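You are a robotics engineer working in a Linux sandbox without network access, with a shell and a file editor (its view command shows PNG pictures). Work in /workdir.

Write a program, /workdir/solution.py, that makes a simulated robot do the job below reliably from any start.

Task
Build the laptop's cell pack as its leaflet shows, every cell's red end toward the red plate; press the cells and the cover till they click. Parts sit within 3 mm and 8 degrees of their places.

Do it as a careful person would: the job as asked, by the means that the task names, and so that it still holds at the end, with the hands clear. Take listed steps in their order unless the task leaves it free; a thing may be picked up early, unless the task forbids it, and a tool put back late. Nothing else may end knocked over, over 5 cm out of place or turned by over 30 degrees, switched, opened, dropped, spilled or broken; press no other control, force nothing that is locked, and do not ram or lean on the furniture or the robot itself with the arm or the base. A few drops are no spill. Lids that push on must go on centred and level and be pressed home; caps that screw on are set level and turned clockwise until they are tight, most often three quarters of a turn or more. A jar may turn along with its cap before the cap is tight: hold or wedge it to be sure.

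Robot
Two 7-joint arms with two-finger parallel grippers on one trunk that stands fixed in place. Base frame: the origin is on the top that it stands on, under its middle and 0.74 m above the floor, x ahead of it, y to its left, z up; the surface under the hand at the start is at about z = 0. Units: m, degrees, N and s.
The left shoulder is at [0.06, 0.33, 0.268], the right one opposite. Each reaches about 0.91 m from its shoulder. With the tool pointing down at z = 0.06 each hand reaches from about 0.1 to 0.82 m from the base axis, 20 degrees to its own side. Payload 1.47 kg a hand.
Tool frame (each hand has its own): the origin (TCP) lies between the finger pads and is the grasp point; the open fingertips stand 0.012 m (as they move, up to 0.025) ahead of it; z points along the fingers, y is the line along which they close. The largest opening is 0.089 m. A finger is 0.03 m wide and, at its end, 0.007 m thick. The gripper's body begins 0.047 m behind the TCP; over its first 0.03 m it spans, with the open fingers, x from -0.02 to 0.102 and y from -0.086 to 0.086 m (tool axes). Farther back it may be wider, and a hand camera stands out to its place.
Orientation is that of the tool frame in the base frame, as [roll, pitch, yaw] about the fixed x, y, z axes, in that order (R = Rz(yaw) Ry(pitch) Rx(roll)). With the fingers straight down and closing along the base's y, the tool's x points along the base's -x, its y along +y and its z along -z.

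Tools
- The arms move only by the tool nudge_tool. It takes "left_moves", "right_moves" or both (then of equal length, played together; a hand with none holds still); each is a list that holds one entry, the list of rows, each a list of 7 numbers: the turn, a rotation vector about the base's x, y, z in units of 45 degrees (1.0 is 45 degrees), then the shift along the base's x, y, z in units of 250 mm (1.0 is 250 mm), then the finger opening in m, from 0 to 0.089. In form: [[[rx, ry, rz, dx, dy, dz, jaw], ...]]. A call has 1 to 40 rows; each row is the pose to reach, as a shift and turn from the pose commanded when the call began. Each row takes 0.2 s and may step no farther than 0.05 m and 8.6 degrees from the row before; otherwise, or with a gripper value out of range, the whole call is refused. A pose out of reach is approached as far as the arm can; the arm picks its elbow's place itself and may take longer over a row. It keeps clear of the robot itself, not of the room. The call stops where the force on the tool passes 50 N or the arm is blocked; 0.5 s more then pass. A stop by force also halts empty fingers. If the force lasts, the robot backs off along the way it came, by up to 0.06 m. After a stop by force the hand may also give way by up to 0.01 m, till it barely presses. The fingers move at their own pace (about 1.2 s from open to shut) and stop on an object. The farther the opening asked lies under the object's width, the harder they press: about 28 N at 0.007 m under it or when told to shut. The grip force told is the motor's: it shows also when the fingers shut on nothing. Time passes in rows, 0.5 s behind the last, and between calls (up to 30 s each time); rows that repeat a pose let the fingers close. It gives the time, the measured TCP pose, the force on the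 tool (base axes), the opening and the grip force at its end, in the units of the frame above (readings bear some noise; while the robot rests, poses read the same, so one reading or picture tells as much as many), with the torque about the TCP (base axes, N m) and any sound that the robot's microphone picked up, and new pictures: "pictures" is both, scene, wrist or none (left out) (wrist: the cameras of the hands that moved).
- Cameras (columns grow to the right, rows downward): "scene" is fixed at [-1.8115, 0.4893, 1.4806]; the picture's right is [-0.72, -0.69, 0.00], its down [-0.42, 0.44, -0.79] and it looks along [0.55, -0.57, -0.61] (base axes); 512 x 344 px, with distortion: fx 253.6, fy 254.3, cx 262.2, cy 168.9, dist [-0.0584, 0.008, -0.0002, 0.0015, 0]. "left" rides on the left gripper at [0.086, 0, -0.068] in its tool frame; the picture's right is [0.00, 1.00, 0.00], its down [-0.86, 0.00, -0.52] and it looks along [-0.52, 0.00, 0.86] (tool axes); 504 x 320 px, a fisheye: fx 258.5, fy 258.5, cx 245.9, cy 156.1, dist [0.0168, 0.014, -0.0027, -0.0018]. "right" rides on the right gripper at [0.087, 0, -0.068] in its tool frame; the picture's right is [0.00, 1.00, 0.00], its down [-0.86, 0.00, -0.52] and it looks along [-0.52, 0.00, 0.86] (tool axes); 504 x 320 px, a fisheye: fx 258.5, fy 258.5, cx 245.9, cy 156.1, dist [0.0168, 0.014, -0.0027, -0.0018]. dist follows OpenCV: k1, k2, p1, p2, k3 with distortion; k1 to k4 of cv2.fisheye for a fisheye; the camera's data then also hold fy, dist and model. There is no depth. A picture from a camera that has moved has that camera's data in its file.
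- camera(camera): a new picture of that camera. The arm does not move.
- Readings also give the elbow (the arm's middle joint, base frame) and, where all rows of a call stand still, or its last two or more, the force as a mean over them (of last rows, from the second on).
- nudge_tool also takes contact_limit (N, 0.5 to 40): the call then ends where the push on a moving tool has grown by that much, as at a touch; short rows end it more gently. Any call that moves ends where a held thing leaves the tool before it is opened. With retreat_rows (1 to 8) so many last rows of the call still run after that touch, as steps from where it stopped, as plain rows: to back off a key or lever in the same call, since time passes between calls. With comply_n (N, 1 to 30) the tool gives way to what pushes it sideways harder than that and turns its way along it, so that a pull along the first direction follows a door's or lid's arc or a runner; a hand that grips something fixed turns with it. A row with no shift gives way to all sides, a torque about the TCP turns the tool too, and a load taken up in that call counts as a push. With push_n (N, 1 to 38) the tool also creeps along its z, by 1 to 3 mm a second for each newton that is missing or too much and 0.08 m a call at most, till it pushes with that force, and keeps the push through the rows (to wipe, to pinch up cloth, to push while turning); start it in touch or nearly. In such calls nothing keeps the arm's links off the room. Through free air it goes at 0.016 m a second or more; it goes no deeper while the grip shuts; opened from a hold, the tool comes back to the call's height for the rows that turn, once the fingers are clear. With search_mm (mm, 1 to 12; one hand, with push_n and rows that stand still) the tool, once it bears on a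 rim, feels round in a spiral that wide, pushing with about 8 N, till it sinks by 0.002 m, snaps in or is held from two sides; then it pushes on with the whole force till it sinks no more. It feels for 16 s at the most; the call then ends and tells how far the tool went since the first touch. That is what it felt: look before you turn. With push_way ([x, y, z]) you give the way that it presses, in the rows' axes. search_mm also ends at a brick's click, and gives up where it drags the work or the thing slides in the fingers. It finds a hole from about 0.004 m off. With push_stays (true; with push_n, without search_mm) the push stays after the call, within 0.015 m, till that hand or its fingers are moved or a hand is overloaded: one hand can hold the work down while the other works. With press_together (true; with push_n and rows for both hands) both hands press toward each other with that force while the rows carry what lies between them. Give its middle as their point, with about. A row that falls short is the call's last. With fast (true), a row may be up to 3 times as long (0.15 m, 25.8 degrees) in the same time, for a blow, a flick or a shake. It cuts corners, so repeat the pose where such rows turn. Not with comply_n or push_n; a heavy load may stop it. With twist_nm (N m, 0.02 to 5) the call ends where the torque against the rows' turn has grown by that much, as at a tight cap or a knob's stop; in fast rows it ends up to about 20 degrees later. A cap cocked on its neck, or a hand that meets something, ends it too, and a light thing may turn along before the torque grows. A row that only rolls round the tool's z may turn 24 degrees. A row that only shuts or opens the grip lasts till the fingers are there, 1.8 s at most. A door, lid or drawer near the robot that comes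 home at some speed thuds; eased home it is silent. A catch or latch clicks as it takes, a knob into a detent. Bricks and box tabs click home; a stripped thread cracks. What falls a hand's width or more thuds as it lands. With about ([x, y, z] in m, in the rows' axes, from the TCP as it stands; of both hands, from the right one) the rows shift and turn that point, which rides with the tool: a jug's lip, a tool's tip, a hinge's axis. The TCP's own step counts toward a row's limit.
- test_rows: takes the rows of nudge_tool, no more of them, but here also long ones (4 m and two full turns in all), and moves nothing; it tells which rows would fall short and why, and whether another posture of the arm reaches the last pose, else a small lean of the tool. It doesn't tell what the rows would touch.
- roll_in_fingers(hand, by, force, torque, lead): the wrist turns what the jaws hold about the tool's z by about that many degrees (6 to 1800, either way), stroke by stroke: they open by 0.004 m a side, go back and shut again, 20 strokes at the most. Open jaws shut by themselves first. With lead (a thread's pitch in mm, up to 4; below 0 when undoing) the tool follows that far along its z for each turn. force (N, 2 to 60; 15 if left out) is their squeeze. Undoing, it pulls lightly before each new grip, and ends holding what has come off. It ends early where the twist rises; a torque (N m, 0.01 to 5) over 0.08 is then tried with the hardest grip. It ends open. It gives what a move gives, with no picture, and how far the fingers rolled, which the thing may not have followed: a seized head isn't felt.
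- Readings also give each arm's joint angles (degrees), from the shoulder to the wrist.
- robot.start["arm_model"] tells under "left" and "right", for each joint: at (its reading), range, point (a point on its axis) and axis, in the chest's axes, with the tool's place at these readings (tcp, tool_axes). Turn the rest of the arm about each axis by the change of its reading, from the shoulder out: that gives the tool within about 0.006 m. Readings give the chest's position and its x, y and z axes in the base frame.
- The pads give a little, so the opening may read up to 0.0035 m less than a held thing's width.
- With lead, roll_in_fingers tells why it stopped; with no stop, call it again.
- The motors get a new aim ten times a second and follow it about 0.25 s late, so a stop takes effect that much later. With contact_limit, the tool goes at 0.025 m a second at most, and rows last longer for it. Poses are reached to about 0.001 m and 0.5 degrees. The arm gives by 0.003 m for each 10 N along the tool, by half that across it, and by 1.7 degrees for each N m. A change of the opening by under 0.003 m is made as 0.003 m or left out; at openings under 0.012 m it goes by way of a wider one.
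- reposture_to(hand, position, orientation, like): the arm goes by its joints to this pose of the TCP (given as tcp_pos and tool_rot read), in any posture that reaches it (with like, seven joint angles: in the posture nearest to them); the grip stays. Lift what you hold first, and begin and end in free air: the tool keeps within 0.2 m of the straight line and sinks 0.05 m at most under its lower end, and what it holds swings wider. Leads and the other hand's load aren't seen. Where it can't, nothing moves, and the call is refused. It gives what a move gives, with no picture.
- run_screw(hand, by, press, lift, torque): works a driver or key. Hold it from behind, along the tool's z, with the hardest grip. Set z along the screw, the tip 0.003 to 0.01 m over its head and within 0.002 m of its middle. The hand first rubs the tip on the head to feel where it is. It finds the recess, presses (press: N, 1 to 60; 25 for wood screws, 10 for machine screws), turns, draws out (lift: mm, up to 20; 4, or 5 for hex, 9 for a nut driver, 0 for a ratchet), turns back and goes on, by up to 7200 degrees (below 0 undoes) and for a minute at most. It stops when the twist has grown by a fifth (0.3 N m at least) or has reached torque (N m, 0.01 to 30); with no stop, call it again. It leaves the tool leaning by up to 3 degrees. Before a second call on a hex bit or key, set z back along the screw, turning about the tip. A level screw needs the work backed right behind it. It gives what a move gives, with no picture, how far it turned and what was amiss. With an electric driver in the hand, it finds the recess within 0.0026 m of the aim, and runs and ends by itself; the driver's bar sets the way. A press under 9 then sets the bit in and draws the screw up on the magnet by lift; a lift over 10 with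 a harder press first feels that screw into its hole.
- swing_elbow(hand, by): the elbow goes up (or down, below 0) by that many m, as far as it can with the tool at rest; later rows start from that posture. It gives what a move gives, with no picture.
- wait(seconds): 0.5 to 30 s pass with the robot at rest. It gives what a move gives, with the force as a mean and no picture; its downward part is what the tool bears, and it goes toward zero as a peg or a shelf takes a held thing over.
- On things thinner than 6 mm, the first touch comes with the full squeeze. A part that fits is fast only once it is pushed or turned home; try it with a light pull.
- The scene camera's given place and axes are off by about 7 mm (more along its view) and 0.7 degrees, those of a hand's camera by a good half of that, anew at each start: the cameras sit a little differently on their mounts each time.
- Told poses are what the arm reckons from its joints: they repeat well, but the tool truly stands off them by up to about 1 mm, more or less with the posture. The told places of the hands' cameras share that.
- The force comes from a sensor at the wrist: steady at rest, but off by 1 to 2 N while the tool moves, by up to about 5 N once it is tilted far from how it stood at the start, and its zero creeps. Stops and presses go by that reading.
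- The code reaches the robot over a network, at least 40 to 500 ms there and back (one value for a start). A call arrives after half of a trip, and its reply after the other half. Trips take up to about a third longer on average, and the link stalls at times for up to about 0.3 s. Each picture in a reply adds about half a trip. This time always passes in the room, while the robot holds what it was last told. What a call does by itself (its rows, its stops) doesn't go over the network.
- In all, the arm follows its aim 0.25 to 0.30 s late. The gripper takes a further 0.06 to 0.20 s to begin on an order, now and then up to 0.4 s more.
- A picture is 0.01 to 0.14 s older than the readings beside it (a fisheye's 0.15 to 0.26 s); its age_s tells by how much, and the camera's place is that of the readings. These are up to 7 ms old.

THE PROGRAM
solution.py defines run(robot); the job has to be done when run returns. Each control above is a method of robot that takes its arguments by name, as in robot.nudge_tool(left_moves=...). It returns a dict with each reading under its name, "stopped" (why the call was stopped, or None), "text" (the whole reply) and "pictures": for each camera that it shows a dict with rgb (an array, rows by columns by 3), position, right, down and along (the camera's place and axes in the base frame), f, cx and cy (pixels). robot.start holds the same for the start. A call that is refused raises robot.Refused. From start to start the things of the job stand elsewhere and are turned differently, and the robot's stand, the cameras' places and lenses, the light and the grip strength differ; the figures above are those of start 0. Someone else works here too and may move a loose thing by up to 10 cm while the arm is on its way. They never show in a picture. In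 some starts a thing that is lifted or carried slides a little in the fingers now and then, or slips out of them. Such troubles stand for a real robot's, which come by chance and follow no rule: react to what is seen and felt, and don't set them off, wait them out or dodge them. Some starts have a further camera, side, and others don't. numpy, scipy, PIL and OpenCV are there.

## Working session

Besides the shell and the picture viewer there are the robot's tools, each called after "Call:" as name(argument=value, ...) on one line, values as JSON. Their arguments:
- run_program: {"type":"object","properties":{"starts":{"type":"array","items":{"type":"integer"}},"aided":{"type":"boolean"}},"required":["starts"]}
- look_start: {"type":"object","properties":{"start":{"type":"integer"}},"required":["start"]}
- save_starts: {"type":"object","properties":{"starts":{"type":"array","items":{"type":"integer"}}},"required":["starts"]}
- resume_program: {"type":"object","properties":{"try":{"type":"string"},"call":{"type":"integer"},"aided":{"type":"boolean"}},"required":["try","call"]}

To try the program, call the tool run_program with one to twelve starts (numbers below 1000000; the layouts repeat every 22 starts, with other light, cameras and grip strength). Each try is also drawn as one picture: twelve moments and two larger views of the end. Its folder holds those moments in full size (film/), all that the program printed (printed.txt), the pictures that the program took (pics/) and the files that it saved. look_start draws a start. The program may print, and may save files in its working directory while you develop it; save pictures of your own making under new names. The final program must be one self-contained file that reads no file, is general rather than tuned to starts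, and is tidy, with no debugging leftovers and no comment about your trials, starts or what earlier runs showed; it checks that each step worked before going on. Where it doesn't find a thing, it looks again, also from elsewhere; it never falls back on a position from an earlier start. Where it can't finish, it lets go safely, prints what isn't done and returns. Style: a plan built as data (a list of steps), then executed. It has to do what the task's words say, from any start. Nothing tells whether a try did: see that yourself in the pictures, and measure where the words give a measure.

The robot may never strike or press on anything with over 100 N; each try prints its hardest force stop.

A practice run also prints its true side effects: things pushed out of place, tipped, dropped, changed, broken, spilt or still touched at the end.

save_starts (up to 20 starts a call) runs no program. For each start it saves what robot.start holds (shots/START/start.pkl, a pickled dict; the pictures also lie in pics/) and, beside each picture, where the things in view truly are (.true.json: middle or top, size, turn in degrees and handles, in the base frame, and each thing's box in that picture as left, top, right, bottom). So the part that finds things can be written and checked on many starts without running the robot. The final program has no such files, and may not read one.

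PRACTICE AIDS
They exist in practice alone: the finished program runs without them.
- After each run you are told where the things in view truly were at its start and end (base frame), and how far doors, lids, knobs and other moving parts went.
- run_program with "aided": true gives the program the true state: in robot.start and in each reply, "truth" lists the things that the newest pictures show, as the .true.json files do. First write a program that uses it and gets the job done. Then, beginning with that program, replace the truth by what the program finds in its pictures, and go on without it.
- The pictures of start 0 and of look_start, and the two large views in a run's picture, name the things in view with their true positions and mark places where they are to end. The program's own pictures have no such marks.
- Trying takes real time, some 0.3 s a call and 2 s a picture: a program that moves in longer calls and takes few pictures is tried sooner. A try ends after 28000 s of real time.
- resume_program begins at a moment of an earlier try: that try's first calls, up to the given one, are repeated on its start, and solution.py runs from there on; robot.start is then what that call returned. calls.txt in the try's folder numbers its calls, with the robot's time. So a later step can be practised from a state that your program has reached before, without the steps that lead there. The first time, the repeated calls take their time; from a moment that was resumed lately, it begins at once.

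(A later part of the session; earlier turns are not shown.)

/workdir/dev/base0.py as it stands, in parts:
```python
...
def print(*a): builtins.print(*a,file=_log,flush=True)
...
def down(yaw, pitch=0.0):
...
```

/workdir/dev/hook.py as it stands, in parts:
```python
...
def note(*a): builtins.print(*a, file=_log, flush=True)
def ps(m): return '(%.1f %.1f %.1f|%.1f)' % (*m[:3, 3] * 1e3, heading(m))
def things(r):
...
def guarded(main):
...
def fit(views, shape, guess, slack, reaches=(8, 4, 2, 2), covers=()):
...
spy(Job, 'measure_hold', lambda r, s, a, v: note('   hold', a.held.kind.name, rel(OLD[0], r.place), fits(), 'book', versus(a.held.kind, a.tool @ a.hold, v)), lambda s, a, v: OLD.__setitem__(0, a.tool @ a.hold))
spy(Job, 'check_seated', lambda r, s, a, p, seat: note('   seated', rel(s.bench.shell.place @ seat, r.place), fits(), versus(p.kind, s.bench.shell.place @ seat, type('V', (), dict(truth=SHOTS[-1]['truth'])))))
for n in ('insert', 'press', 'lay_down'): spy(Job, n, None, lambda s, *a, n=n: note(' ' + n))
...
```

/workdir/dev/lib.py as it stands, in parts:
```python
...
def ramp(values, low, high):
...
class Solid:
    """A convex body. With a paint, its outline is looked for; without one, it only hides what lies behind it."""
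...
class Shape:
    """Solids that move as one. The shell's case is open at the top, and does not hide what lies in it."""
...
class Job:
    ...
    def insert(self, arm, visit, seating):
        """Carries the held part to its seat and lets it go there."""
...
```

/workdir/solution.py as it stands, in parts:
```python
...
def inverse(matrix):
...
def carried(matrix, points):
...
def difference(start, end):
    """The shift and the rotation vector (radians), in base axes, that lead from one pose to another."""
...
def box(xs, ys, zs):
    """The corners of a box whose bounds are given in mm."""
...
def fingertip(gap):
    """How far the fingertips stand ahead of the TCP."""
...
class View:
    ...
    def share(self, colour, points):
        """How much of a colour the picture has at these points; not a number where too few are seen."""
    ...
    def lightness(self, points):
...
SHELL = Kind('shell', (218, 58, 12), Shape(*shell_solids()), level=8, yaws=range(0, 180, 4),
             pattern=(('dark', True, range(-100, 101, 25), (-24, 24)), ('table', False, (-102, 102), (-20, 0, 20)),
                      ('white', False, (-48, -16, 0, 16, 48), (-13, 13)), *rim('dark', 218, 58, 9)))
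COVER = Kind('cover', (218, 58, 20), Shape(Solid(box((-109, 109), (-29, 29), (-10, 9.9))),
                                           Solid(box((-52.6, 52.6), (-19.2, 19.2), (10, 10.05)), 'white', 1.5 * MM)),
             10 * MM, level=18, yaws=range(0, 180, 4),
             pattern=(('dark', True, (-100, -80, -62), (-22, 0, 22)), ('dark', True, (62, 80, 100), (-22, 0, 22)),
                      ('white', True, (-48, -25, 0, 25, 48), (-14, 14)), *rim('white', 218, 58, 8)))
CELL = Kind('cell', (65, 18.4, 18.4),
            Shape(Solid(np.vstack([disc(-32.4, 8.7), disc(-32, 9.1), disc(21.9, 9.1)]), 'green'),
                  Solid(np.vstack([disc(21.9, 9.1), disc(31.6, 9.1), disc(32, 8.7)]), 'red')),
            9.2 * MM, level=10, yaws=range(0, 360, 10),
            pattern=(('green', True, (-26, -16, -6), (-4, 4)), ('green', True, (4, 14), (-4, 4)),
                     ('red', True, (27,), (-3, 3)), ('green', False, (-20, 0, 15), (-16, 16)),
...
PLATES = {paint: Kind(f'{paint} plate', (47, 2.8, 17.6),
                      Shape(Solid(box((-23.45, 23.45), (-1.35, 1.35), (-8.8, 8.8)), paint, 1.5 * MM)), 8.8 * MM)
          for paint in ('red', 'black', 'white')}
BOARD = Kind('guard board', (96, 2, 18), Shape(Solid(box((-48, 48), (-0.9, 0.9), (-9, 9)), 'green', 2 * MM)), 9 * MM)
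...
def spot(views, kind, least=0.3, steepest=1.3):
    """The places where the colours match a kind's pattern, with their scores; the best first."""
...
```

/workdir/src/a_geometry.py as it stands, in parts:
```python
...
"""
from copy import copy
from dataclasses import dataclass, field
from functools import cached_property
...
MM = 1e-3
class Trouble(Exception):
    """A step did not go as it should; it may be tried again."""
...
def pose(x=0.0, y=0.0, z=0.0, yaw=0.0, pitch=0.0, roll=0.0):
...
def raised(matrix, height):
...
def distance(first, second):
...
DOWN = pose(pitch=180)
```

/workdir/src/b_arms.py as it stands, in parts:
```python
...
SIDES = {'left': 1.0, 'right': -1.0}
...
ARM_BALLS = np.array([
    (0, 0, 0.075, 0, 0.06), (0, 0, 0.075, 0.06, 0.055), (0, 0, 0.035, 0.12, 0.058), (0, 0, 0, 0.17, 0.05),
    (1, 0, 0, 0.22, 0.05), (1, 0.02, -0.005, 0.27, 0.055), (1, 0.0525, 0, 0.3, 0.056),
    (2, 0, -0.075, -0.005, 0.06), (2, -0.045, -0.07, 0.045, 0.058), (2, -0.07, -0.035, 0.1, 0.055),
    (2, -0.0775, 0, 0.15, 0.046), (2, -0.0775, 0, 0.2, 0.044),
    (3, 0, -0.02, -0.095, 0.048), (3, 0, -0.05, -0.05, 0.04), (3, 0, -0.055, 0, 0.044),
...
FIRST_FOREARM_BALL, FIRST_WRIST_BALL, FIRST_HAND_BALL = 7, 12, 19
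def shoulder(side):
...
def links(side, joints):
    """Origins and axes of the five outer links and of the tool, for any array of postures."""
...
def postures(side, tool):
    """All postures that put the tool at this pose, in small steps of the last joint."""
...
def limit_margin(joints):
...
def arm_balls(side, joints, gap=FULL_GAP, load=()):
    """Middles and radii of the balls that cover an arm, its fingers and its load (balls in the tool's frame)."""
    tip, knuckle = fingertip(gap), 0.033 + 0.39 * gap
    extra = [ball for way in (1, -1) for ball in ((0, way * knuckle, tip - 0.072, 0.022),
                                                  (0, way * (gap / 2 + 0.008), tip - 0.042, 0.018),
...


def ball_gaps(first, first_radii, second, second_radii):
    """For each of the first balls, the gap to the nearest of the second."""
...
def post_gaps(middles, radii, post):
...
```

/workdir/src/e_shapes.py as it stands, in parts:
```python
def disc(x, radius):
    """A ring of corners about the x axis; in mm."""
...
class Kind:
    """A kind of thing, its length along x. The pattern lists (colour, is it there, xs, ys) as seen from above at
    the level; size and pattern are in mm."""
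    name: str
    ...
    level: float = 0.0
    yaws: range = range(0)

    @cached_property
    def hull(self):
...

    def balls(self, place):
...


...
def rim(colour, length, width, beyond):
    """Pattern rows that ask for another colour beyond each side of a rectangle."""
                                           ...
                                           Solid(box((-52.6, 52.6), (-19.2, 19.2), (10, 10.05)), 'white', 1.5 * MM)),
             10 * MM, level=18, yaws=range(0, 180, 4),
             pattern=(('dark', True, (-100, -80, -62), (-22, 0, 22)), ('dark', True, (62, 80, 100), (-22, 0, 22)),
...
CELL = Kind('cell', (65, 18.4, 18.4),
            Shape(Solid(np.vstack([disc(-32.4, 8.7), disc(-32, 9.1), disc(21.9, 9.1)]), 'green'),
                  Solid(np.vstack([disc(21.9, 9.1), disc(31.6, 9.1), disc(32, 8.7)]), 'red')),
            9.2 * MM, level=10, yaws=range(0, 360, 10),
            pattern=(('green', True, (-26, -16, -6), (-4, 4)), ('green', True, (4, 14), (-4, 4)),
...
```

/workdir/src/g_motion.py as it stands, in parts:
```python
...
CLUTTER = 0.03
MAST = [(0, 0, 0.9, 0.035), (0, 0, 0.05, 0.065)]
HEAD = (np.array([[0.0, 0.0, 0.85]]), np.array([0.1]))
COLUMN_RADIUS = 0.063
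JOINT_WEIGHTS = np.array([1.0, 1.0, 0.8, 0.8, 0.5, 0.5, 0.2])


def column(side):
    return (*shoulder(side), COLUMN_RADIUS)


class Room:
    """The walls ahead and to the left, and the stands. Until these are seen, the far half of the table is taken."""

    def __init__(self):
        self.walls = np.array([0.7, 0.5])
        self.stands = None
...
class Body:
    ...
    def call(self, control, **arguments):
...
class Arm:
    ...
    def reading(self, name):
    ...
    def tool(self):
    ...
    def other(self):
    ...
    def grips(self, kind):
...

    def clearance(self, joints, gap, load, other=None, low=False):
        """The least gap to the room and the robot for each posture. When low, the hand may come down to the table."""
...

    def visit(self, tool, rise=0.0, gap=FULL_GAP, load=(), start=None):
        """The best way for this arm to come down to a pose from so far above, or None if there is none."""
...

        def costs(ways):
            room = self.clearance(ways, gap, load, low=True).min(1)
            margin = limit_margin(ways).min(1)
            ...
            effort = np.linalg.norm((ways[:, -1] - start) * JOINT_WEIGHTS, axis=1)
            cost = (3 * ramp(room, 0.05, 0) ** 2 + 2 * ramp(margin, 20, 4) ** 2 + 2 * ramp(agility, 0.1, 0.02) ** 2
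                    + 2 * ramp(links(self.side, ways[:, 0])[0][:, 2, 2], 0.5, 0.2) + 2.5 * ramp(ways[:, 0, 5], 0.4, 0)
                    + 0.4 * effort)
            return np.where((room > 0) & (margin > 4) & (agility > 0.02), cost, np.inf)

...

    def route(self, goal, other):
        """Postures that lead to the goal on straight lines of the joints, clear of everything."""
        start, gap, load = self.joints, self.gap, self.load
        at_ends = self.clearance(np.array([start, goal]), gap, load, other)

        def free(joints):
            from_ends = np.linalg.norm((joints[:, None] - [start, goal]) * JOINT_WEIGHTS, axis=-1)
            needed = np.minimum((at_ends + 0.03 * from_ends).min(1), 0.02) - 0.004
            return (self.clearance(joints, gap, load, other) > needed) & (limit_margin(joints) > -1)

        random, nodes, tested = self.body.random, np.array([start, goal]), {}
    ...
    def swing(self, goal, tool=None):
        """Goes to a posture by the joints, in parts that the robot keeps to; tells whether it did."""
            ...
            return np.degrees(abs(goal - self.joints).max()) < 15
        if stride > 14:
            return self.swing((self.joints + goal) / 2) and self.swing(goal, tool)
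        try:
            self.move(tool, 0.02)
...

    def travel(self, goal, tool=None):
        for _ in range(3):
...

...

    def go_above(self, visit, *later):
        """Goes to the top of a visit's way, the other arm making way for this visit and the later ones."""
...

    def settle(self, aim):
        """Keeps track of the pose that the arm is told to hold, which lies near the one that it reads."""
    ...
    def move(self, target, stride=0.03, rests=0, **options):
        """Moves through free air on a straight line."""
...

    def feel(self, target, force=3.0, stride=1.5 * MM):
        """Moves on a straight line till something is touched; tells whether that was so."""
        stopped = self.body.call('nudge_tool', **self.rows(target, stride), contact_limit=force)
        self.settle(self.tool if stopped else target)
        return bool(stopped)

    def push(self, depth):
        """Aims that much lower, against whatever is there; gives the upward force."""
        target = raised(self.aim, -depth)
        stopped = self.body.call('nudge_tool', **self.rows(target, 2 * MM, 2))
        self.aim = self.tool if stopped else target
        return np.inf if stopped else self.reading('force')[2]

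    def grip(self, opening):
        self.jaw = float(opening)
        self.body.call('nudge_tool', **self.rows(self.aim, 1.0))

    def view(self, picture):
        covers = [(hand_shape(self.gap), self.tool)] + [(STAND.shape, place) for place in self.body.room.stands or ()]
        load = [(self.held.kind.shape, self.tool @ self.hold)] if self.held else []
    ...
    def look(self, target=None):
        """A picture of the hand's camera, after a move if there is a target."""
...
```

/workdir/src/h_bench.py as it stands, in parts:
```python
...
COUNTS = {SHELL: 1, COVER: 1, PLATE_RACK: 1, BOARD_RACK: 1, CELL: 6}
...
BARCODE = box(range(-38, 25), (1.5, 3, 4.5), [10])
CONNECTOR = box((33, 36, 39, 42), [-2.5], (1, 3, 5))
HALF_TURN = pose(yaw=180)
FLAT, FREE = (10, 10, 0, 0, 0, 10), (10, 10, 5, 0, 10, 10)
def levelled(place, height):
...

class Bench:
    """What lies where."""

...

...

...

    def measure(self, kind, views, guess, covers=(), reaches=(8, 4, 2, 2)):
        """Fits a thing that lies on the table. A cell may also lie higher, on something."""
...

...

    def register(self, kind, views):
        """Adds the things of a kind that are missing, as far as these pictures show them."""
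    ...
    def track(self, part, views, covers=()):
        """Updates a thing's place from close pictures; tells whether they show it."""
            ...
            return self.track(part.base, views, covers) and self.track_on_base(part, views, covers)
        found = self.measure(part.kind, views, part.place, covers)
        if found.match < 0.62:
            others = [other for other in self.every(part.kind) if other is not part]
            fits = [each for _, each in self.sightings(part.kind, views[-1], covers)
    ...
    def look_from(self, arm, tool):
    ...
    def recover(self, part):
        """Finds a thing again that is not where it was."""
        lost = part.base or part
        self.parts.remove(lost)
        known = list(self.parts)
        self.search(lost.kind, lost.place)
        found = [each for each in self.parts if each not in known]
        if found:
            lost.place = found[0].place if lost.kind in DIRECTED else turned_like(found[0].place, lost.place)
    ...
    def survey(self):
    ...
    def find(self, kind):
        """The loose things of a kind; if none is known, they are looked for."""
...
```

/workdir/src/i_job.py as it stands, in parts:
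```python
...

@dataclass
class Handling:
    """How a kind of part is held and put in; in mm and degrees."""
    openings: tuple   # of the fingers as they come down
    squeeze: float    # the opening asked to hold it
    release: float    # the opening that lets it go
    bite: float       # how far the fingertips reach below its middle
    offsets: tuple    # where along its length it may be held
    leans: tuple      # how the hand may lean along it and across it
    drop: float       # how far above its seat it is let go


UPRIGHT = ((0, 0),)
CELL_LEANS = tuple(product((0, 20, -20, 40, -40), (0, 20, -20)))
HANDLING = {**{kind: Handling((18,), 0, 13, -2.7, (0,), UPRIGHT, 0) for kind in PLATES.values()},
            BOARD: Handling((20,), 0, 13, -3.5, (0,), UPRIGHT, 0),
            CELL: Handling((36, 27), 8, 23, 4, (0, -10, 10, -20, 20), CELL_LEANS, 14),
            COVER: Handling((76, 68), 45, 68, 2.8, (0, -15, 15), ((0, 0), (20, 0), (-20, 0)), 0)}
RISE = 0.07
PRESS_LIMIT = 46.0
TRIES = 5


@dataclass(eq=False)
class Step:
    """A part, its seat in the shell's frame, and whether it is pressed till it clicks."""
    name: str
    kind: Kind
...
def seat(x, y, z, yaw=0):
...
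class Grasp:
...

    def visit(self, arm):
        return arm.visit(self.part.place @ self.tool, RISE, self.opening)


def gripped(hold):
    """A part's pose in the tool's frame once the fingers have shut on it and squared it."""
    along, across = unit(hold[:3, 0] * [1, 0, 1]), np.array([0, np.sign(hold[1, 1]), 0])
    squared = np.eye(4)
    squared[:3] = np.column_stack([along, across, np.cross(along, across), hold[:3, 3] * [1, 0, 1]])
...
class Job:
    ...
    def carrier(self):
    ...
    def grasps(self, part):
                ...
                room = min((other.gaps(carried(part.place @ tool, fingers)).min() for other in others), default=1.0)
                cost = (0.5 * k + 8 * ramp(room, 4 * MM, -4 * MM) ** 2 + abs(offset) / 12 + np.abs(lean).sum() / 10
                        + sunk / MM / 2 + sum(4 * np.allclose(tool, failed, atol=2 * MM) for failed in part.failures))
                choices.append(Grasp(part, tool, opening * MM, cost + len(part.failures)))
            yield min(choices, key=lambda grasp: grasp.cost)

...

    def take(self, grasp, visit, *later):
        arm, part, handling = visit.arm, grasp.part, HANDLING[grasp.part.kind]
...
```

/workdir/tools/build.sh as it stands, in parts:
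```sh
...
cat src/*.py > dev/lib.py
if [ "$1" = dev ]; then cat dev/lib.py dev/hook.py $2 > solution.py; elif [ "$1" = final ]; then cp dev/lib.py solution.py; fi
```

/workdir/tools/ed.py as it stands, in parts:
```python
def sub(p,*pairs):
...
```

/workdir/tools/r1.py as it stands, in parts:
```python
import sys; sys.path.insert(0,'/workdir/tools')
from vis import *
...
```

```bash
cd /workdir && cat > /tmp/e1.py <<'EOF'
import sys; sys.path.insert(0,'/workdir/tools')
from ed import *
sub('src/b_arms.py','(0, way * knuckle, tip - 0.072, 0.022)','(0, way * knuckle, tip - 0.072, 0.028)')
g='src/g_motion.py'
sub(g,'MAST = [(0, 0, 0.9, 0.035), (0, 0, 0.05, 0.065)]','MAST = [(-0.03, 0, 0.9, 0.04), (0, 0, 0.05, 0.056)]',
'COLUMN_RADIUS = 0.063','COLUMN_RADIUS = 0.068')
between(g,'    def clearance(self','    def visit(self','''    def clearances(self, joints, gap, load, other=None, low=False):
        """For each posture, the gaps to the room, the table and the robot. When low, the fingers may come down."""
        middles, radii = arm_balls(self.side, joints, gap, load)
        fore, wrist = np.s_[FIRST_FOREARM_BALL:], np.s_[FIRST_WRIST_BALL:]
        gaps = [self.body.room.gaps(middles, radii), ball_gaps(middles, radii, *HEAD),
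                *(post_gaps(middles, radii, post) for post in MAST + [column(self.other.side)]),
                (middles[..., 2] - radii - CLUTTER)[..., :len(ARM_BALLS) if low else None],
                post_gaps(middles[..., fore, :], radii[fore], column(self.side)),
                ball_gaps(middles[..., wrist, :], radii[wrist],
                          middles[..., :FIRST_FOREARM_BALL, :], radii[:FIRST_FOREARM_BALL])]
        if other:
            gaps.append(ball_gaps(middles, radii, *other) - 0.01)
        return np.stack([each.min(-1) for each in gaps], -1)

''')
sub(g,'room = self.clearance(ways, gap, load, low=True).min(1)','room = self.clearances(ways, gap, load, low=True).min((1, 2))',
'''            cost = (3 * ramp(room, 0.05, 0) ** 2 + 2 * ramp(margin, 20, 4) ** 2 + 2 * ramp(agility, 0.1, 0.02) ** 2
                    + 2 * ramp(links(self.side, ways[:, 0])[0][:, 2, 2], 0.5, 0.2) + 2.5 * ramp(ways[:, 0, 5], 0.4, 0)
                    + 0.4 * effort)
''','''            cost = (3 * ramp(room, 0.05, 0) ** 2 + 2 * ramp(margin, 20, 4) ** 2 + 2 * ramp(agility, 0.1, 0.02) ** 2
                    + awkwardness(self.side, ways[:, 0]) + 0.4 * effort)
''',
'at_ends = self.clearance(np.array([start, goal]), gap, load, other)','at_ends = self.clearances(np.array([start, goal]), gap, load, other)',
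'''            needed = np.minimum((at_ends + 0.03 * from_ends).min(1), 0.02) - 0.004
            return (self.clearance(joints, gap, load, other) > needed) & (limit_margin(joints) > -1)
''','''            needed = np.minimum((at_ends + 0.03 * from_ends[..., None]).min(1), 0.02) - 0.004
            return (self.clearances(joints, gap, load, other) > needed).all(1) & (limit_margin(joints) > -1)
''',
'''        if stride > 14:
            return self.swing((self.joints + goal) / 2) and self.swing(goal, tool)
''','''        if stride > 14 or stride > 4 and distance(self.tool, tool) > 0.05:
            return self.swing((self.joints + goal) / 2) and self.swing(goal, tool)
''',
'''def column(side):
    return (*shoulder(side), COLUMN_RADIUS)
''','''def column(side):
    return (*shoulder(side), COLUMN_RADIUS)


def awkwardness(side, joints):
    """A cost for a low elbow, a wrist that is bent backward and a wrung upper arm."""
    return (2 * ramp(links(side, joints)[0][:, 2, 2], 0.5, 0.2) + 2.5 * ramp(joints[:, 5], 0.4, 0)
            + 1.5 * ramp(abs(joints[:, 2]), 1.9, 2.7))
''')
between(g,'    def travel(self','    def go_above','''    def travel(self, goal, tool=None, tries=3):
        for _ in range(tries):
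            *stops, _ = self.route(goal, self.other.balls())
            if all(self.swing(stop) for stop in stops) and self.swing(goal, tool):
                return
        self.shunned.append(goal)
        raise Trouble(f'the {self.side} arm does not get to its posture')

    def park(self, clear_of):
        """Gets out of the way of these balls, unless it is already."""
        def parked(room):
            return ball_gaps(*self.balls(), *clear_of)[4:].min() > room and self.tool[2, 3] > 0.2

        if parked(0.06):
            return
        spots = [pose(*shoulder(self.side)[:2], height, SIDES[self.side] * angle) @ pose(reach) @ DOWN
                 for angle, reach, height in product(range(-75, 136, 30), (0.2, 0.32), (0.34, 0.5))]
        joints = np.vstack([postures(self.side, spot)[::5] for spot in spots])
        joints[:, 6] = np.clip(self.joints[6], -2.6, 2.6)
        room = self.clearances(joints, self.gap, self.load, self.other.balls()).min(1)
        gaps = ball_gaps(*arm_balls(self.side, joints, self.gap, self.load), *clear_of)
        cost = (np.linalg.norm((joints - self.joints) * JOINT_WEIGHTS, axis=1) + awkwardness(self.side, joints)
                + 10 * ramp(gaps.min(1), 0.04, 0) + 4 * ramp(gaps[:, FIRST_FOREARM_BALL:].min(1), 0.25, 0.05))
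        cost[(limit_margin(joints) < 10) | (room < 0.02) | (gaps.min(1) < 0.01)] = np.inf
        for _ in range(4 * np.isfinite(cost).any()):
            goal = joints[cost.argmin()]
            cost[abs(joints - goal).max(1) < 0.4] += 2
            with suppress(Trouble):
                self.travel(goal, tries=1)
            if parked(0.01):
                return
        raise Trouble(f'the {self.side} arm cannot make way')

''')
between(g,'    def feel(self','    def push(self','''    def feel(self, target, force=3.0, stride=1.5 * MM):
        """Moves on a straight line till something is touched; tells whether that was so."""
        idle = self.reading('force')
        stopped = self.body.call('nudge_tool', **self.rows(target, stride), contact_limit=force)
        self.settle(self.tool if stopped else target)
        return bool(stopped) or np.linalg.norm(self.reading('force') - idle) > 0.6 * force

    def wiggle(self):
        """Slides the held thing round in small circles under a light push, so that it drops over a rim."""
        count = np.arange(1, 25)
        size = np.minimum(0.3 + count / 20, 1) * (count < 24)
        rows = np.zeros((24, 7))
        rows[:, 2] = size * np.sin(1.25 * count) / 45
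        rows[:, 3:5] = (size * [np.cos(count * np.pi / 4), np.sin(count * np.pi / 4)]).T * 2.2 * MM / 0.25
        rows[:, 6] = self.jaw
        self.body.call('nudge_tool', **{f'{self.side}_moves': [rows.tolist()]}, push_n=5)
        self.aim = self.tool

''')
sub('src/a_geometry.py','from copy import copy\n','from contextlib import suppress\nfrom copy import copy\n')
sub('src/e_shapes.py','''Shape(Solid(np.vstack([disc(-32.4, 8.7), disc(-32, 9.1), disc(21.9, 9.1)]), 'green'),
                  Solid(np.vstack([disc(21.9, 9.1), disc(31.6, 9.1), disc(32, 8.7)]), 'red')),
            9.2 * MM, level=10, yaws=range(0, 360, 10),''','''Shape(Solid(np.vstack([disc(-32.5, 8.8), disc(-32.1, 9.2), disc(21.9, 9.2)]), 'green'),
                  Solid(np.vstack([disc(21.9, 9.2), disc(32.1, 9.2), disc(32.5, 8.8)]), 'red')),
            9.2 * MM, level=10, yaws=range(0, 360, 10), trusted=0.8,''',
"10 * MM, level=18, yaws=range(0, 180, 4),","10 * MM, level=18, yaws=range(0, 180, 4), trusted=0.9,",
"    yaws: range = range(0)\n","    yaws: range = range(0)\n    trusted: float = 0.62\n",
"the level; size and pattern are in mm.\"\"\"","the level; size and pattern are in mm. A fit that matches as well as trusted is not questioned.\"\"\"")
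EOF
python3 /tmp/e1.py && tools/build.sh && python3 tools/r1.py | tail -46 | awk '{$4=$5=$6="";print}' | sed 's/\[[^]]*\]//g' | cut -c1-90 | awk 'NR%2==0'; cat > dev/exp9.py <<'EOF'

def main(robot):
    job = Job(robot); body = job.body; arm = body.arms[1]; arm.jaw = 0.045
    def shell():
        arm.body.call('nudge_tool', **arm.rows(arm.aim, 1), pictures='both')
        return [(np.round(np.array(t['centre']) * 1e3, 1), t['yaw'], t['tilt']) for t in things(body.reply) if 'shell' in t['name'] or 'cover' in t['name']]
    note(shell())
    good = None
    for off in [None, (1.2, 0, 0), (0, 1.2, 0), (0, 0, 0.8), (-1, -1, -0.8), (2, 1, 0.5), (-2, 0, 0), (0, 2, 0), (1, 1, 1.2), (0, -1.5, 1), (-1.5, 0, -1)]:
        if off:
            try: arm.move(raised(arm.aim, 0.056 - arm.tool[2, 3]), 0.005)
            except Trouble: arm.aim = arm.tool
            t = good @ pose(off[0] * MM, off[1] * MM, 0, off[2]); t[2, 3] = 0.054
            try: arm.move(t, rests=1)
            except Trouble: pass
            arm.feel(raised(t, -0.021))
        zs = [arm.tool[2, 3]]
        for _ in range(3):
            if arm.tool[2, 3] < 0.0357: break
            arm.wiggle(); zs.append(arm.tool[2, 3])
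        note('RES', off, np.array(zs) * 1e3, ps(arm.tool), shell())
        if arm.tool[2, 3] < 0.037: good = arm.tool
        if good is None or body.clicks: break
run = guarded(main)
EOF
tools/build.sh dev dev/exp9.py
```

```text
mast 20 90     mast -0(b27) foot -9(b27)
mast 20 180     mast -8(b26) foot -3(b32)
mast 20 270     mast 1(b30) foot -9(b30)
mast -25 0     mast -10(b24) foot 17(b24)
mast -25 90    65]  mast -0(b27) foot -9(b27)
mast -25 180    65]  mast -10(b26) foot -4(b29)
mast -25 270    64]  mast -1(b30) foot -11(b30)
own -40 0     own 6(b13) self 14(b15)
own -40 90     own 17(b15)
own -40 180     own 16(b15)
own -40 270     own 18(b15)
own -80 0    65]  own 6(b13) self 15(b15)
own -80 135    61]  mast 30(b24) foot 38(b24) own 26(b15)
own -80 225    63]  own 27(b15)
own -80 315    68]  own 14(b15)
other 60 45    64]  mast 35(b10) ocol -11(b24)
other 60 135    65]  ocol -10(b27)
other 60 225    65]  ocol -9(b30)
other 60 315    65]  ocol -13(b24)
other 20 45    65]  ocol -9(b24)
other 20 135    65]  ocol -6(b27)
other 20 225    65]  ocol -5(b30)
other 20 315    65]  ocol -9(b24)
```

Call:
resume_program(try="021_start3", call=364, aided=true)

```text
start 3: the program ran to its end; ended at 933 s after 55 calls; force stops 0; side effects: pack cover is still touched; picture: runs/025_start3/film.png
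truly, at the start (base frame, m): lower battery shell middle [0.164, 0.032, 0.006], turned -114.0 degrees; black contact plate middle [0.373, 0.241, 0.014], turned -71.0 degrees; white contact plate middle [0.348, 0.317, 0.014], turned -71.0 degrees; white contact plate middle [0.386, 0.203, 0.014], turned -71.0 degrees; red contact plate middle [0.361, 0.279, 0.014], turned -71.0 degrees; green guard board middle [0.427, -0.135, 0.014], turned -90.0 degrees; green lithium cell middle [0.232, 0.372, 0.009], turned -26.0 degrees; green lithium cell middle [0.493, 0.265, 0.009], turned 88.0 degrees; green lithium cell middle [0.436, 0.004, 0.009], turned -153.0 degrees; green lithium cell middle [0.154, -0.186, 0.009], turned 16.0 degrees; green lithium cell middle [0.421, -0.312, 0.009], turned -95.0 degrees; green lithium cell middle [0.35, -0.202, 0.009], turned -20.0 degrees; battery cover middle [0.311, 0.039, 0.01], turned -88.0 degrees; battery leaflet middle [0.612, -0.089, 0.133], turned -94.0 degrees; pink plate rack middle [0.367, 0.26, 0.006], turned -71.0 degrees; pink board rack middle [0.427, -0.135, 0.006], turned -90.0 degrees
truly, at the end (base frame, m): lower battery shell middle [0.169, 0.037, 0.006], turned -117.0 degrees; black contact plate middle [0.217, 0.129, 0.011], turned -117.0 degrees; battery cover middle [0.169, 0.037, 0.016], turned -118.0 degrees; pink cell rest middle [0.258, 0.25, 0.004], turned -90.0 degrees; pink cell rest middle [0.258, -0.19, 0.004], turned -90.0 degrees; pink plate rack middle [0.367, 0.26, 0.006], turned -71.0 degrees; pink board rack middle [0.427, -0.135, 0.006], turned -90.0 degrees; letter r keycap middle [0.222, -0.352, 0.006], turned -78.0 degrees; letter m keycap middle [0.274, -0.352, 0.006], turned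 -105.0 degrees; letter y keycap middle [0.326, -0.352, 0.006], turned 80.0 degrees; seven keycap middle [0.22, -0.406, 0.006], turned -170.0 degrees
```

```bash
cd /workdir && grep "RES\|n24\|!!" $(ls -d runs/* | tail -1)/log.txt | sed 's/array//g' | cut -c1-200 | head -50
```

```text
  #2 t777 nud r d[ 0. -0.  0.] r0.0 n24 -> [165.3  35.1  34.4] g58.0 F[-0.2 -1.3  5.4]  
RES None [40.2 34.4] (165.3 35.1 34.4|64.8) [(([165.,  35.,   6.]), -115.0, 0), (([165.,  35.,  16.]), -115.0, 0)]
  #7 t792 nud r d[ 0. -0.  0.] r0.0 n24 -> [165.3  36.8  34.3] g58.0 F[-1.  -2.3  7.9]  
RES (1.2, 0, 0) [39.6 34.3] (165.3 36.8 34.3|64.7) [(([165.,  36.,   6.]), -115.0, 0), (([166.,  37.,  16.]), -115.0, 0)]
  #12 t806 nud r d[ 0. -0.  0.] r0.0 n24 -> [166.5  36.2  34.4] g58.0 F[-1.8 -1.1  6.1]  
RES (0, 1.2, 0) [40.2 34.4] (166.5 36.2 34.4|65.0) [(([166.,  36.,   6.]), -115.0, 0), (([167.,  36.,  16.]), -115.0, 0)]
  #17 t820 nud r d[ 0. -0.  0.] r0.0 n24 -> [167.5  35.8  34.8] g58.0 F[ 0.2 -1.8  0.3]  
RES (0, 0, 0.8) [40.3 34.8] (167.5 35.8 34.8|63.9) [(([167.,  35.,   6.]), -116.0, 0), (([167.,  36.,  17.]), -116.0, 0)]
  #22 t834 nud r d[ 0. -0.  0.] r0.0 n24 -> [166.1  36.1  39.6] g58.0 F[ 0.7 -1.1  4.7]  
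  #23 t840 nud r d[ 0. -0.  0.] r0.0 n24 -> [166.1  35.9  39. ] g58.0 F[ 0.8 -1.1  4.9]  
  #24 t846 nud r d[ 0. -0.  0.] r0.0 n24 -> [165.   36.6  39.2] g58.0 F[-0.5 -0.4  5.5]  
RES (-1, -1, -0.8) [40.2 39.6 39.  39.2] (165.0 36.6 39.2|64.6) [(([167.,  35.,   6.]), -116.0, 0), (([165.,  36.,  21.]), -116.0, 1)]
  #29 t860 nud r d[ 0. -0.  0.] r0.0 n24 -> [170.   38.7  34. ] g58.0 F[-0.9 -1.8  6.9]  
RES (2, 1, 0.5) [39.7 34. ] (170.0 38.7 34.0|63.4) [(([170.,  38.,   6.]), -117.0, 0), (([170.,  39.,  16.]), -117.0, 0)]
  #34 t875 nud r d[ 0. -0.  0.] r0.0 n24 -> [168.4  36.4  33.6] g58.0 F[-1.9 -0.7  6. ]  
RES (-2, 0, 0) [39.4 33.6] (168.4 36.4 33.6|63.5) [(([168.,  36.,   6.]), -117.0, 0), (([168.,  36.,  16.]), -117.0, 0)]
  #39 t889 nud r d[ 0. -0.  0.] r0.0 n24 -> [171.2  34.4  33.8] g58.0 F[-0.8 -3.3  2.6]  
RES (0, 2, 0) [39.4 33.8] (171.2 34.4 33.8|63.3) [(([171.,  34.,   6.]), -117.0, 0), (([171.,  34.,  16.]), -117.0, 0)]
  #44 t903 nud r d[ 0. -0.  0.] r0.0 n24 -> [172.2  35.1  35.5] g58.0 F[ 0.1 -2.5 -0.4]  
RES (1, 1, 1.2) [39.7 35.5] (172.2 35.1 35.5|61.9) [(([172.,  35.,   6.]), -118.0, 0), (([172.,  36.,  18.]), -118.0, 0)]
  #49 t916 nud r d[ 0. -0.  0.] r0.0 n24 -> [170.2  37.   33.4] g58.0 F[-1.7 -4.7  6.8]  
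RES (0, -1.5, 1) [47.  33.4] (170.2 37.0 33.4|61.5) [(([170.,  37.,   6.]), -119.0, 0), (([170.,  37.,  16.]), -119.0, 0)]
  #54 t931 nud r d[ 0. -0.  0.] r0.0 n24 -> [169.1  37.   33.4] g58.0 F[-0.6  0.4  5. ]  
RES (-1.5, 0, -1) [39.5 33.4] (169.1 37.0 33.4|62.5) [(([169.,  37.,   6.]), -117.0, 0), (([169.,  37.,  16.]), -118.0, 0)]
```

```bash
cd /workdir && cat > /tmp/e2.py <<'EOF'
import sys; sys.path.insert(0,'/workdir/tools')
from ed import *
sub('src/g_motion.py','''push_n=5)
        self.aim = self.tool
''','''push_n=5)
        self.aim = raised(self.tool, -GIVE * self.reading('force')[2])
''','JOINT_WEIGHTS = np','GIVE = 0.3 * MM\nJOINT_WEIGHTS = np')
h='src/h_bench.py'
sub(h,'CONNECTOR = box(','RED_END = box((25, 27, 29), (-3, 0, 3), [8.5])\nCONNECTOR = box(',
'''class Bench:
''','''def fit_thing(kind, shape, views, guesses, slack, reaches=(8, 4, 2, 2), covers=()):
    """The best fit from several guesses, tried till one is trusted. A cell matches only with its red end right."""
    fits = []
    for guess in guesses:
        fits.append(fit(views, shape, guess, slack, reaches, covers))
        if kind is CELL:
            redness = views[-1].share('red', carried(fits[-1].place, RED_END))
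            fits[-1].match *= 0.4 + 0.6 * ramp(np.nan_to_num(redness, nan=0.3), 0.05, 0.4)
        if fits[-1].match >= kind.trusted:
            break
    return max(fits, key=lambda each: each.match)


def slid(place, shifts=(0, 7, -7)):
    return [place @ pose(shift * MM) for shift in shifts]


class Bench:
''')
between(h,'    def measure(self','    def register(self','''    def measure(self, kind, views, guesses, covers=()):
        """Fits a thing that lies on the table. A cell may also lie higher, on something."""
        shape = self.shape(kind)
        flat = fit_thing(kind, shape, views, [levelled(each, kind.height) for each in guesses], FLAT, covers=covers)
        if kind is COVER:
            flat.place = min(flat.place, flat.place @ HALF_TURN,
                             key=lambda place: views[-1].lightness(carried(place, BARCODE)))
        if kind is not CELL:
            return flat
        free = fit_thing(kind, shape, views, [flat.place] * int(flat.match > 0.6) + guesses, FREE, covers=covers)
        lies_flat = abs(free.place[2, 3] - kind.height) < 1.8 * MM and abs(free.place[2, 0]) < 0.05
        return flat if lies_flat or flat.match > free.match else free

    def sightings(self, kind, view, covers=()):
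        """Fits of all things of a kind that a picture shows, with how sure each is."""
        found = []
        for score, guess in spot([view], kind, 0.25 if kind is CELL else 0.45):
            if kind is CELL and self.shell and self.shell.gaps(guess[:3, 3] * [1, 1, 0.5]) < 0:
                continue
            guesses = (guess, guess @ HALF_TURN) if kind in (SHELL, CELL) else (guess,)
            best = max((self.measure(kind, [view], [each], covers) for each in guesses), key=lambda each: each.match)
            if best.match > 0.5:
                found.append((score * best.match, best))
        return found

''')
sub(h,'''        found = self.measure(part.kind, views, part.place, covers)
        if found.match < 0.62:
''','''        found = self.measure(part.kind, views, slid(part.place), covers)
        if found.match < part.kind.trusted:
''',
'''        lost = part.base or part
        self.parts.remove(lost)
''','''        lost = part.base or part
        lost.failures.clear()
        self.parts.remove(lost)
        if lost.kind not in COUNTS:
            return
''')
j='src/i_job.py'
between(j,'@dataclass\nclass Handling','@dataclass(eq=False)\nclass Step','''@dataclass
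class Handling:
    """How a kind of part is held and put in; in mm and degrees."""
    openings: tuple   # of the fingers as they come down
    squeeze: float    # the opening asked to hold it
    release: float    # the opening that lets it go
    bite: float       # how far the fingertips reach below its middle
    offsets: tuple    # where along its length it may be held
    leans: tuple      # how the hand may lean along it and across it
    drop: float       # how far above its seat it is let go
    play: float       # how far short of that it may stop and yet be in


UPRIGHT = ((0, 0),)
CELL_LEANS = tuple(product((0, 20, -20, 40, -40), (0, 20, -20)))
HANDLING = {**{kind: Handling((18,), 0, 13, -2.7, (0,), UPRIGHT, 0, 5) for kind in PLATES.values()},
            BOARD: Handling((20,), 0, 13, -3.5, (0,), UPRIGHT, 0, 5),
            CELL: Handling((36, 27), 8, 23, 4, (0, -10, 10, -20, 20), CELL_LEANS, 14, 0),
            COVER: Handling((76, 68), 45, 68, 2.8, (0, -15, 15), ((0, 0), (20, 0), (-20, 0)), 0, 2.5)}
# Where a part is offered to its seat, one place after the other: along and across the part, in mm.
OFFERS = ((0, 0), (1, 0), (-1, 0), (0, 1), (0, -1), (2, 0), (-2, 0), (0, 2), (0, -2))
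RISE = 0.07
PRESS_LIMIT = 46.0
TRIES = 8


''')
sub(j,'''                cost = (0.5 * k + 8 * ramp(room, 4 * MM, -4 * MM) ** 2 + abs(offset) / 12 + np.abs(lean).sum() / 10
                        + sunk / MM / 2 + sum(4 * np.allclose(tool, failed, atol=2 * MM) for failed in part.failures))
                choices.append(Grasp(part, tool, opening * MM, cost + len(part.failures)))
''','''                cost = (0.5 * k + 8 * ramp(room, 4 * MM, -4 * MM) ** 2 + abs(offset) / 12 + np.abs(lean).sum() / 10
                        + sunk / MM / 2)
                choices.append(Grasp(part, tool, opening * MM, cost))
''',
'''    def visit(self, arm):
        return arm.visit(self.part.place @ self.tool, RISE, self.opening)
''','''    def visit(self, arm):
        """The arm's way to this grasp. It costs more, the more it is like those that have failed."""
        visit = arm.visit(self.part.place @ self.tool, RISE, self.opening)
        for failed_arm, tool in self.part.failures if visit else ():
            shift, turn = (np.linalg.norm(each) for each in difference(tool, self.tool))
            visit.cost += 0.5 + 6 * (arm is failed_arm) * ramp(turn + 10 * shift, 0.9, 0)
        return visit
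''')
between(j,'    def take(self',None,'''    def home_in(self, arm, grasp, visit):
        """Looks at a part from ever closer; gives the tool's pose for the grasp."""
        part, views = grasp.part, [arm.look()]
        while True:
            before = part.place
            if not self.bench.track(part, views[-2:]) and not self.bench.track(part, views[-1:]):
                self.bench.recover(part)
                raise Trouble(f'the {part.kind.name} is not where it was')
            tool = part.place @ grasp.tool
            shift, turn = difference(visit.tool, tool)
            if np.linalg.norm(shift) > 0.012 or np.linalg.norm(turn) > 0.25:
                part.failures.clear()
                raise Trouble(f'the {part.kind.name} has moved')
            if len(views) > 2 or len(views) > 1 and distance(before, part.place) < 2 * MM:
                return tool
            views.append(arm.look(raised(tool, 0.032)))

    def take(self, grasp, visit, *later):
        arm, part = visit.arm, grasp.part
        part.failures.append((arm, grasp.tool))
        arm.go_above(visit, *later)
        arm.grip(grasp.opening)
        tool = self.home_in(arm, grasp, visit)
        arm.move(raised(tool, 0.02))
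        arm.feel(tool, 4.0, 3 * MM)
        if distance(arm.tool, tool) > 2.5 * MM:
            raise Trouble(f'the fingers do not get down beside the {part.kind.name}')
        arm.grip(HANDLING[part.kind].squeeze * MM)
        if not arm.grips(part.kind):
            arm.grip(grasp.opening)
            raise Trouble(f'the {part.kind.name} is not between the fingers')
        arm.held, arm.hold = part, gripped(inverse(arm.tool) @ part.place)
        part.failures.clear()
        arm.move(raised(arm.aim, 0.015), 5 * MM)
        arm.move(raised(tool, RISE))

    def check_grip(self, arm):
        if not arm.grips(arm.held.kind):
            raise Trouble(f'the {arm.held.kind.name} has slipped out')

    def measure_hold(self, arm, view):
        """Sees how a cell or the cover lies in the fingers."""
        kind, place = arm.held.kind, arm.tool @ arm.hold
        bare = copy(view)
        bare.load = []
        guesses = slid(place, (0, 7, -7, 14, -14)) + [place @ pose(pitch=pitch) for pitch in (8, -8, 16, -16)]
        guesses += slid(place @ HALF_TURN, (0, 10, -10)) if kind is CELL else []
        found = fit_thing(kind, kind.shape, [bare], guesses, (3, 1, 1, 0, 2, 1), (6, 3, 2, 2))
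        if found.match > 0.6 and kind in (CELL, COVER):
            arm.hold = gripped(inverse(arm.tool) @ found.place)
        return found

    def sight_shell(self, views):
        shell = self.bench.shell
        if not self.bench.track(shell, views):
            self.bench.recover(shell)
            raise Trouble('the shell is not where it was')

    def line_up(self, arm, visit, seating):
        """Looks at the held part and the shell from close above; gives the tool's pose that puts the part in."""
        kind, shell = arm.held.kind, self.bench.shell
        view = arm.look()
        for _ in range(3):
            self.check_grip(arm)
            self.measure_hold(arm, view)
            before = shell.place
            if kind is not COVER:
                self.sight_shell([view])
            tool = raised(shell.place @ seating, HANDLING[kind].drop * MM) @ inverse(arm.hold)
            shift, turn = difference(visit.tool, tool)
            if np.linalg.norm(shift) > 0.015 or np.linalg.norm(turn) > 0.25:
                raise Trouble(f'the shell or the {kind.name} has moved')
            if arm.tool[2, 3] < tool[2, 3] + 0.04 and distance(before, shell.place) < 2 * MM:
                break
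            view = arm.look(raised(tool, 0.035))
        return tool

    def lower(self, arm, tool):
        """Lowers the held part into its seat; tells whether it went in."""
        handling = HANDLING[arm.held.kind]
        if handling.drop:
            return not arm.feel(tool, 2.0)
        arm.feel(raised(tool, -2 * MM))
        if arm.held.kind is COVER and handling.play < (arm.tool[2, 3] - tool[2, 3]) / MM < 9:
            arm.wiggle()
        return arm.tool[2, 3] - tool[2, 3] < handling.play * MM

    def insert(self, arm, visit, seating):
        """Carries the held part to its seat and lets it go there."""
        kind = arm.held.kind
        if kind is COVER:
            views = [self.bench.look_from(arm, raised(visit.hover, 0.01) @ pose(y=way * 0.11)) for way in (1, -1)]
            if any(views):
                self.sight_shell(list(filter(None, views)))
        arm.go_above(visit)
        for along, across in OFFERS:
            tool = self.line_up(arm, visit, seating)
            place = tool @ arm.hold @ pose(along * MM, across * MM)
            tool = place @ inverse(arm.hold)
            arm.move(raised(tool, (23 + kind.size[2] / 2) * MM - place[2, 3]), 0.015, 2)
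            went_in = self.lower(arm, tool)
            self.check_grip(arm)
            if went_in:
                return self.let_go(arm)
            arm.move(raised(arm.aim, tool[2, 3] + 0.035 - arm.aim[2, 3]), 0.015)
        raise Trouble(f'the {kind.name} does not go in')

    def let_go(self, arm):
        part = arm.held
        part.base = None
        part.place, arm.held = arm.tool @ arm.hold, None
        arm.grip(HANDLING[part.kind].release * MM)

    def lay_down(self, arm, visit):
        arm.go_above(visit)
        arm.move(raised(visit.tool, 0.025))
        arm.feel(raised(visit.tool, -2 * MM), stride=3 * MM)
        self.let_go(arm)
        arm.move(visit.hover)

    def reach_over(self, place):
        """Brings a hand straight above a place, unless one is there; gives the arm and the pose that touches it."""
        touches = [raised(place, fingertip(0.0)) @ pose(yaw=yaw) @ DOWN for yaw in (0, 180)]
        for arm, tool in product(self.body.arms, touches):
            shift, turn = difference(arm.tool, tool)
            if np.linalg.norm(shift[:2]) < 0.03 and np.linalg.norm(turn) < 0.1:
                return arm, tool
        visits = [arm.visit(tool, RISE, 0.0) for arm, tool in product(self.body.arms, touches)]
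        if not any(visits):
            raise Trouble('no hand gets above the seat')
        visit = min(filter(None, visits), key=lambda visit: visit.cost)
        visit.arm.go_above(visit)
        return visit.arm, visit.tool

    def check_seated(self, step, part, seating):
        """Looks whether a part lies in its seat."""
        shell = self.bench.shell
        arm, touch = self.reach_over(raised(shell.place @ seating, step.kind.size[2] * MM / 2))
        view = arm.look(raised(touch, 0.03))
        if part.kind is COVER:
            found = fit_thing(COVER, COVER.shape, [view], slid(shell.place @ seating), (5, 5, 2, 0, 2, 3))
        else:
            self.bench.track(shell, [view], [(part.kind.shape, shell.place @ seating)])
            found = fit_thing(part.kind, part.kind.shape, [view], [shell.place @ seating], (2, 2, 2, 0, 5, 3),
                              (4, 2, 2), [(SHELL.shape, shell.place)])
        return found

    def press(self, part):
        """Presses straight down on a part, harder and harder, till it clicks."""
        arm, tool = self.reach_over(raised(part.place, part.kind.size[2] * MM / 2))
        arm.grip(0.0)
        arm.move(raised(tool, 0.012), rests=2)
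        idle = arm.reading('force')[2]
        if not arm.feel(raised(tool, -4 * MM), stride=2 * MM):
            raise Trouble('there is nothing to press')
        for _ in range(16):
            if self.body.clicks or arm.push(1.8 * MM) - idle > PRESS_LIMIT:
                break
        arm.move(raised(tool, 0.01), 5 * MM)
        arm.move(raised(tool, 0.06))
        if not self.body.clicks:
            raise Trouble('there was no click')

    # -- the steps

    def advance(self, step):
        """Takes a step further from where it stands; tells whether it is done."""
        if step not in self.placed:
            if not self.carrier:
                parts = self.bench.find(step.kind)
                way = self.choose(step, parts, True)[0] or self.choose(step, parts, False)[0]
                if not way:
                    raise Trouble(f'no hand reaches the {step.kind.name}')
                self.take(*way)
            arm, part = self.carrier, self.carrier.held
            put, seating = self.way_in(step, arm, arm.hold)
            if not put:
                self.lay_down(arm, self.stopover(step, arm))
                return False
            self.insert(arm, put, seating)
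            arm.move(raised(arm.aim, 0.015), 5 * MM)
            self.check_seated(step, part, seating)
            self.bench.seat(part, seating)
            self.placed[step] = part
            if not step.clicks:
                arm.move(raised(arm.aim, 0.035))
        if step.clicks:
            self.press(self.placed[step])
        return True

    def back_off(self):
        """Gets the hands up after some trouble, and looks for what has slipped out of them."""
        for arm in self.body.arms:
            if arm.held:
                arm.grip(arm.jaw)
            lost = arm.held if arm.held and not arm.grips(arm.held.kind) else None
            if lost:
                self.let_go(arm)
            if arm.tool[2, 3] < 0.09:
                arm.move(raised(arm.aim, 0.1 - arm.tool[2, 3]))
            if lost:
                arm.look()
                self.bench.recover(lost)

    def carry_out(self, step):
        troubled, self.body.clicks = False, 0
        for arm in self.body.arms:
            arm.shunned.clear()
        for _ in range(TRIES):
            try:
                if troubled:
                    self.back_off()
                if self.advance(step):
                    return True
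            except Trouble as trouble:
                print(f'{step.name}: {trouble}')
                troubled = True
        return False

    def withdraw(self):
        for arm in self.body.arms:
            with suppress(Trouble):
                arm.park((self.bench.shell.place[None, :3, 3], np.array([0.12])))


def run(robot):
    job = Job(robot)
    job.bench.survey()
    for step in PLAN:
        if not job.carry_out(step):
            print('not done:', step.name)
            return
    job.withdraw()
    print('done')
''')
sub('dev/hook.py',"lambda r, s, a, p, seat: note('   seated'","lambda r, s, a, p, seat: note('   seated'")
EOF
python3 /tmp/e2.py && tools/build.sh dev dev/main.py && python3 -c "import ast;ast.parse(open('solution.py').read())" && time python3 tools/feas.py 2>&1 | cut -c1-200
```

```text
0 (269.0 11.0 0.0|-93.0)  l1.0 l1.0 l0.9 l1.4 r1.0 r1.1 r1.1 r1.1 l1.2 l7.6<-0,20> l7.6<-20,0> r0.7 3s
1 (275.0 -31.0 0.0|-97.0)  l0.9 r0.9 l0.9 r0.8 r1.0 l0.8 r0.8 r1.0 l1.1 r4.8<20,0> l5.1 l0.7 4s
2 (213.0 350.0 0.0|-98.0)  l5.7 l4.2 l6.9 l5.4 r2.8 r2.2 r3.7 l4.4 r4.8 l7.4 l5.7 r5.6 11s
3 (164.0 32.0 0.0|-114.0)  l1.4 r1.5 l1.2 l1.7 r1.0 r1.5 l1.2 r1.4 l3.3 r1.8 l4.6<20,0> r1.1 5s
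4 (257.0 334.0 0.0|-81.0)  l2.6 l4.2 l4.3 l4.9 r2.9 r1.4 r4.2 l4.3 l5.0 l7.1<20,0> l8.6<-20,0> r4.2<20,0> 10s
5 (303.0 -94.0 0.0|-97.0)  l0.9 l0.5 l0.4 l1.6 r0.8 l0.8 l0.9 r1.1 r1.9 r1.7 l5.3 l0.8 3s
6 (197.0 356.0 0.0|-100.0)  l7.2 l4.3 *l0.3 - r3.4 r4.0 r4.7 l4.7 r9.8<20,0> l10.3 l6.5<-20,0> l9.5<20,0> 19s
7 (292.0 -88.0 0.0|-62.0)  l1.2 r1.1 l0.8 l0.9 r0.6 l0.7 r0.9 l1.1 r3.3 l4.8 l6.3<-0,20> l1.4 4s
8 (269.0 316.0 0.0|-86.0)  l2.2 l2.9 l3.3 l4.4 r2.1 r2.3 l3.3 l3.3 l3.8 r8.5<-0,-20> l10.7<-0,20> r4.1<20,0> 8s
9 (254.0 -62.0 0.0|-93.0)  l1.1 r0.9 l0.5 l1.2 r0.9 l1.1 r1.1 l1.7 l2.1 l2.7 l4.8 l0.7 4s
10 (442.0 -153.0 0.0|92.0)  l0.6 r1.1 r0.8 r1.3 r1.0 l0.7 r0.8 r1.1 l0.9 r1.7 r4.9 r1.1 3s
11 (267.0 -54.0 0.0|-92.0)  l1.0 r0.9 l0.6 l0.9 r1.0 l0.7 l0.9 r1.6 l1.9 l2.3 r7.6<-0,-20> l0.7 5s
12 (267.0 -83.0 0.0|-89.0)  l1.0 l0.9 l0.9 l1.0 r0.8 l0.8 l1.0 r1.3 l2.2 r2.4 r3.1 l3.1 3s
13 (220.0 342.0 0.0|-76.0)  l4.4 l5.1 l5.1 l6.3 r2.8 r1.6 r4.1 l5.3 r3.2 l8.5 l9.5 r5.0<20,0> 12s
14 (148.0 23.0 0.0|83.0)  r1.4 l1.2 r1.0 l1.9 r2.7 r0.9 l1.6 r2.0 r1.0 l1.3 l3.9 l2.5 5s
15 (218.0 10.0 0.0|82.0)  l1.6 l1.2 r1.3 l1.4 r1.2 r1.0 r1.8 r1.9 r2.4 l2.4 r5.1 r1.2 4s
16 (162.0 14.0 0.0|-48.0)  l1.1 r1.6 r1.3 l1.4 r1.3 r1.0 l1.3 r2.0 l1.5 l1.7 l6.7 r1.1 5s
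17 (269.0 -82.0 0.0|-92.0)  l0.9 l0.6 l0.4 l0.8 r0.9 l1.2 r1.1 r1.7 r2.9 r3.0 r3.2 l0.7 4s
18 (262.0 330.0 0.0|-90.0)  l3.1 l3.0 l4.2 l4.7 r2.5 r2.0 l3.5 l2.8 r2.7 l5.1 l13.6<20,0> r4.1<20,0> 8s
19 (266.0 -129.0 0.0|-88.0)  l1.4 l0.7 l0.6 l0.9 r0.7 l0.8 l0.9 r1.2 r2.7 r2.7 l9.2<-20,0> l0.6 4s
20 (212.0 -88.0 0.0|-108.0)  l0.8 l0.7 l0.5 l0.9 r0.8 l0.8 l0.9 r0.9 l1.2 r1.4 l6.5<20,0> l0.7 4s
21 (243.0 -75.0 0.0|103.0)  l1.5 l1.2 l0.8 l1.0 r1.0 r1.7 l1.9 r2.1 r2.5 r2.9 l9.6<-0,20> l1.0 5s
real	2m15.120s
user	2m14.463s
sys	0m0.573s
```

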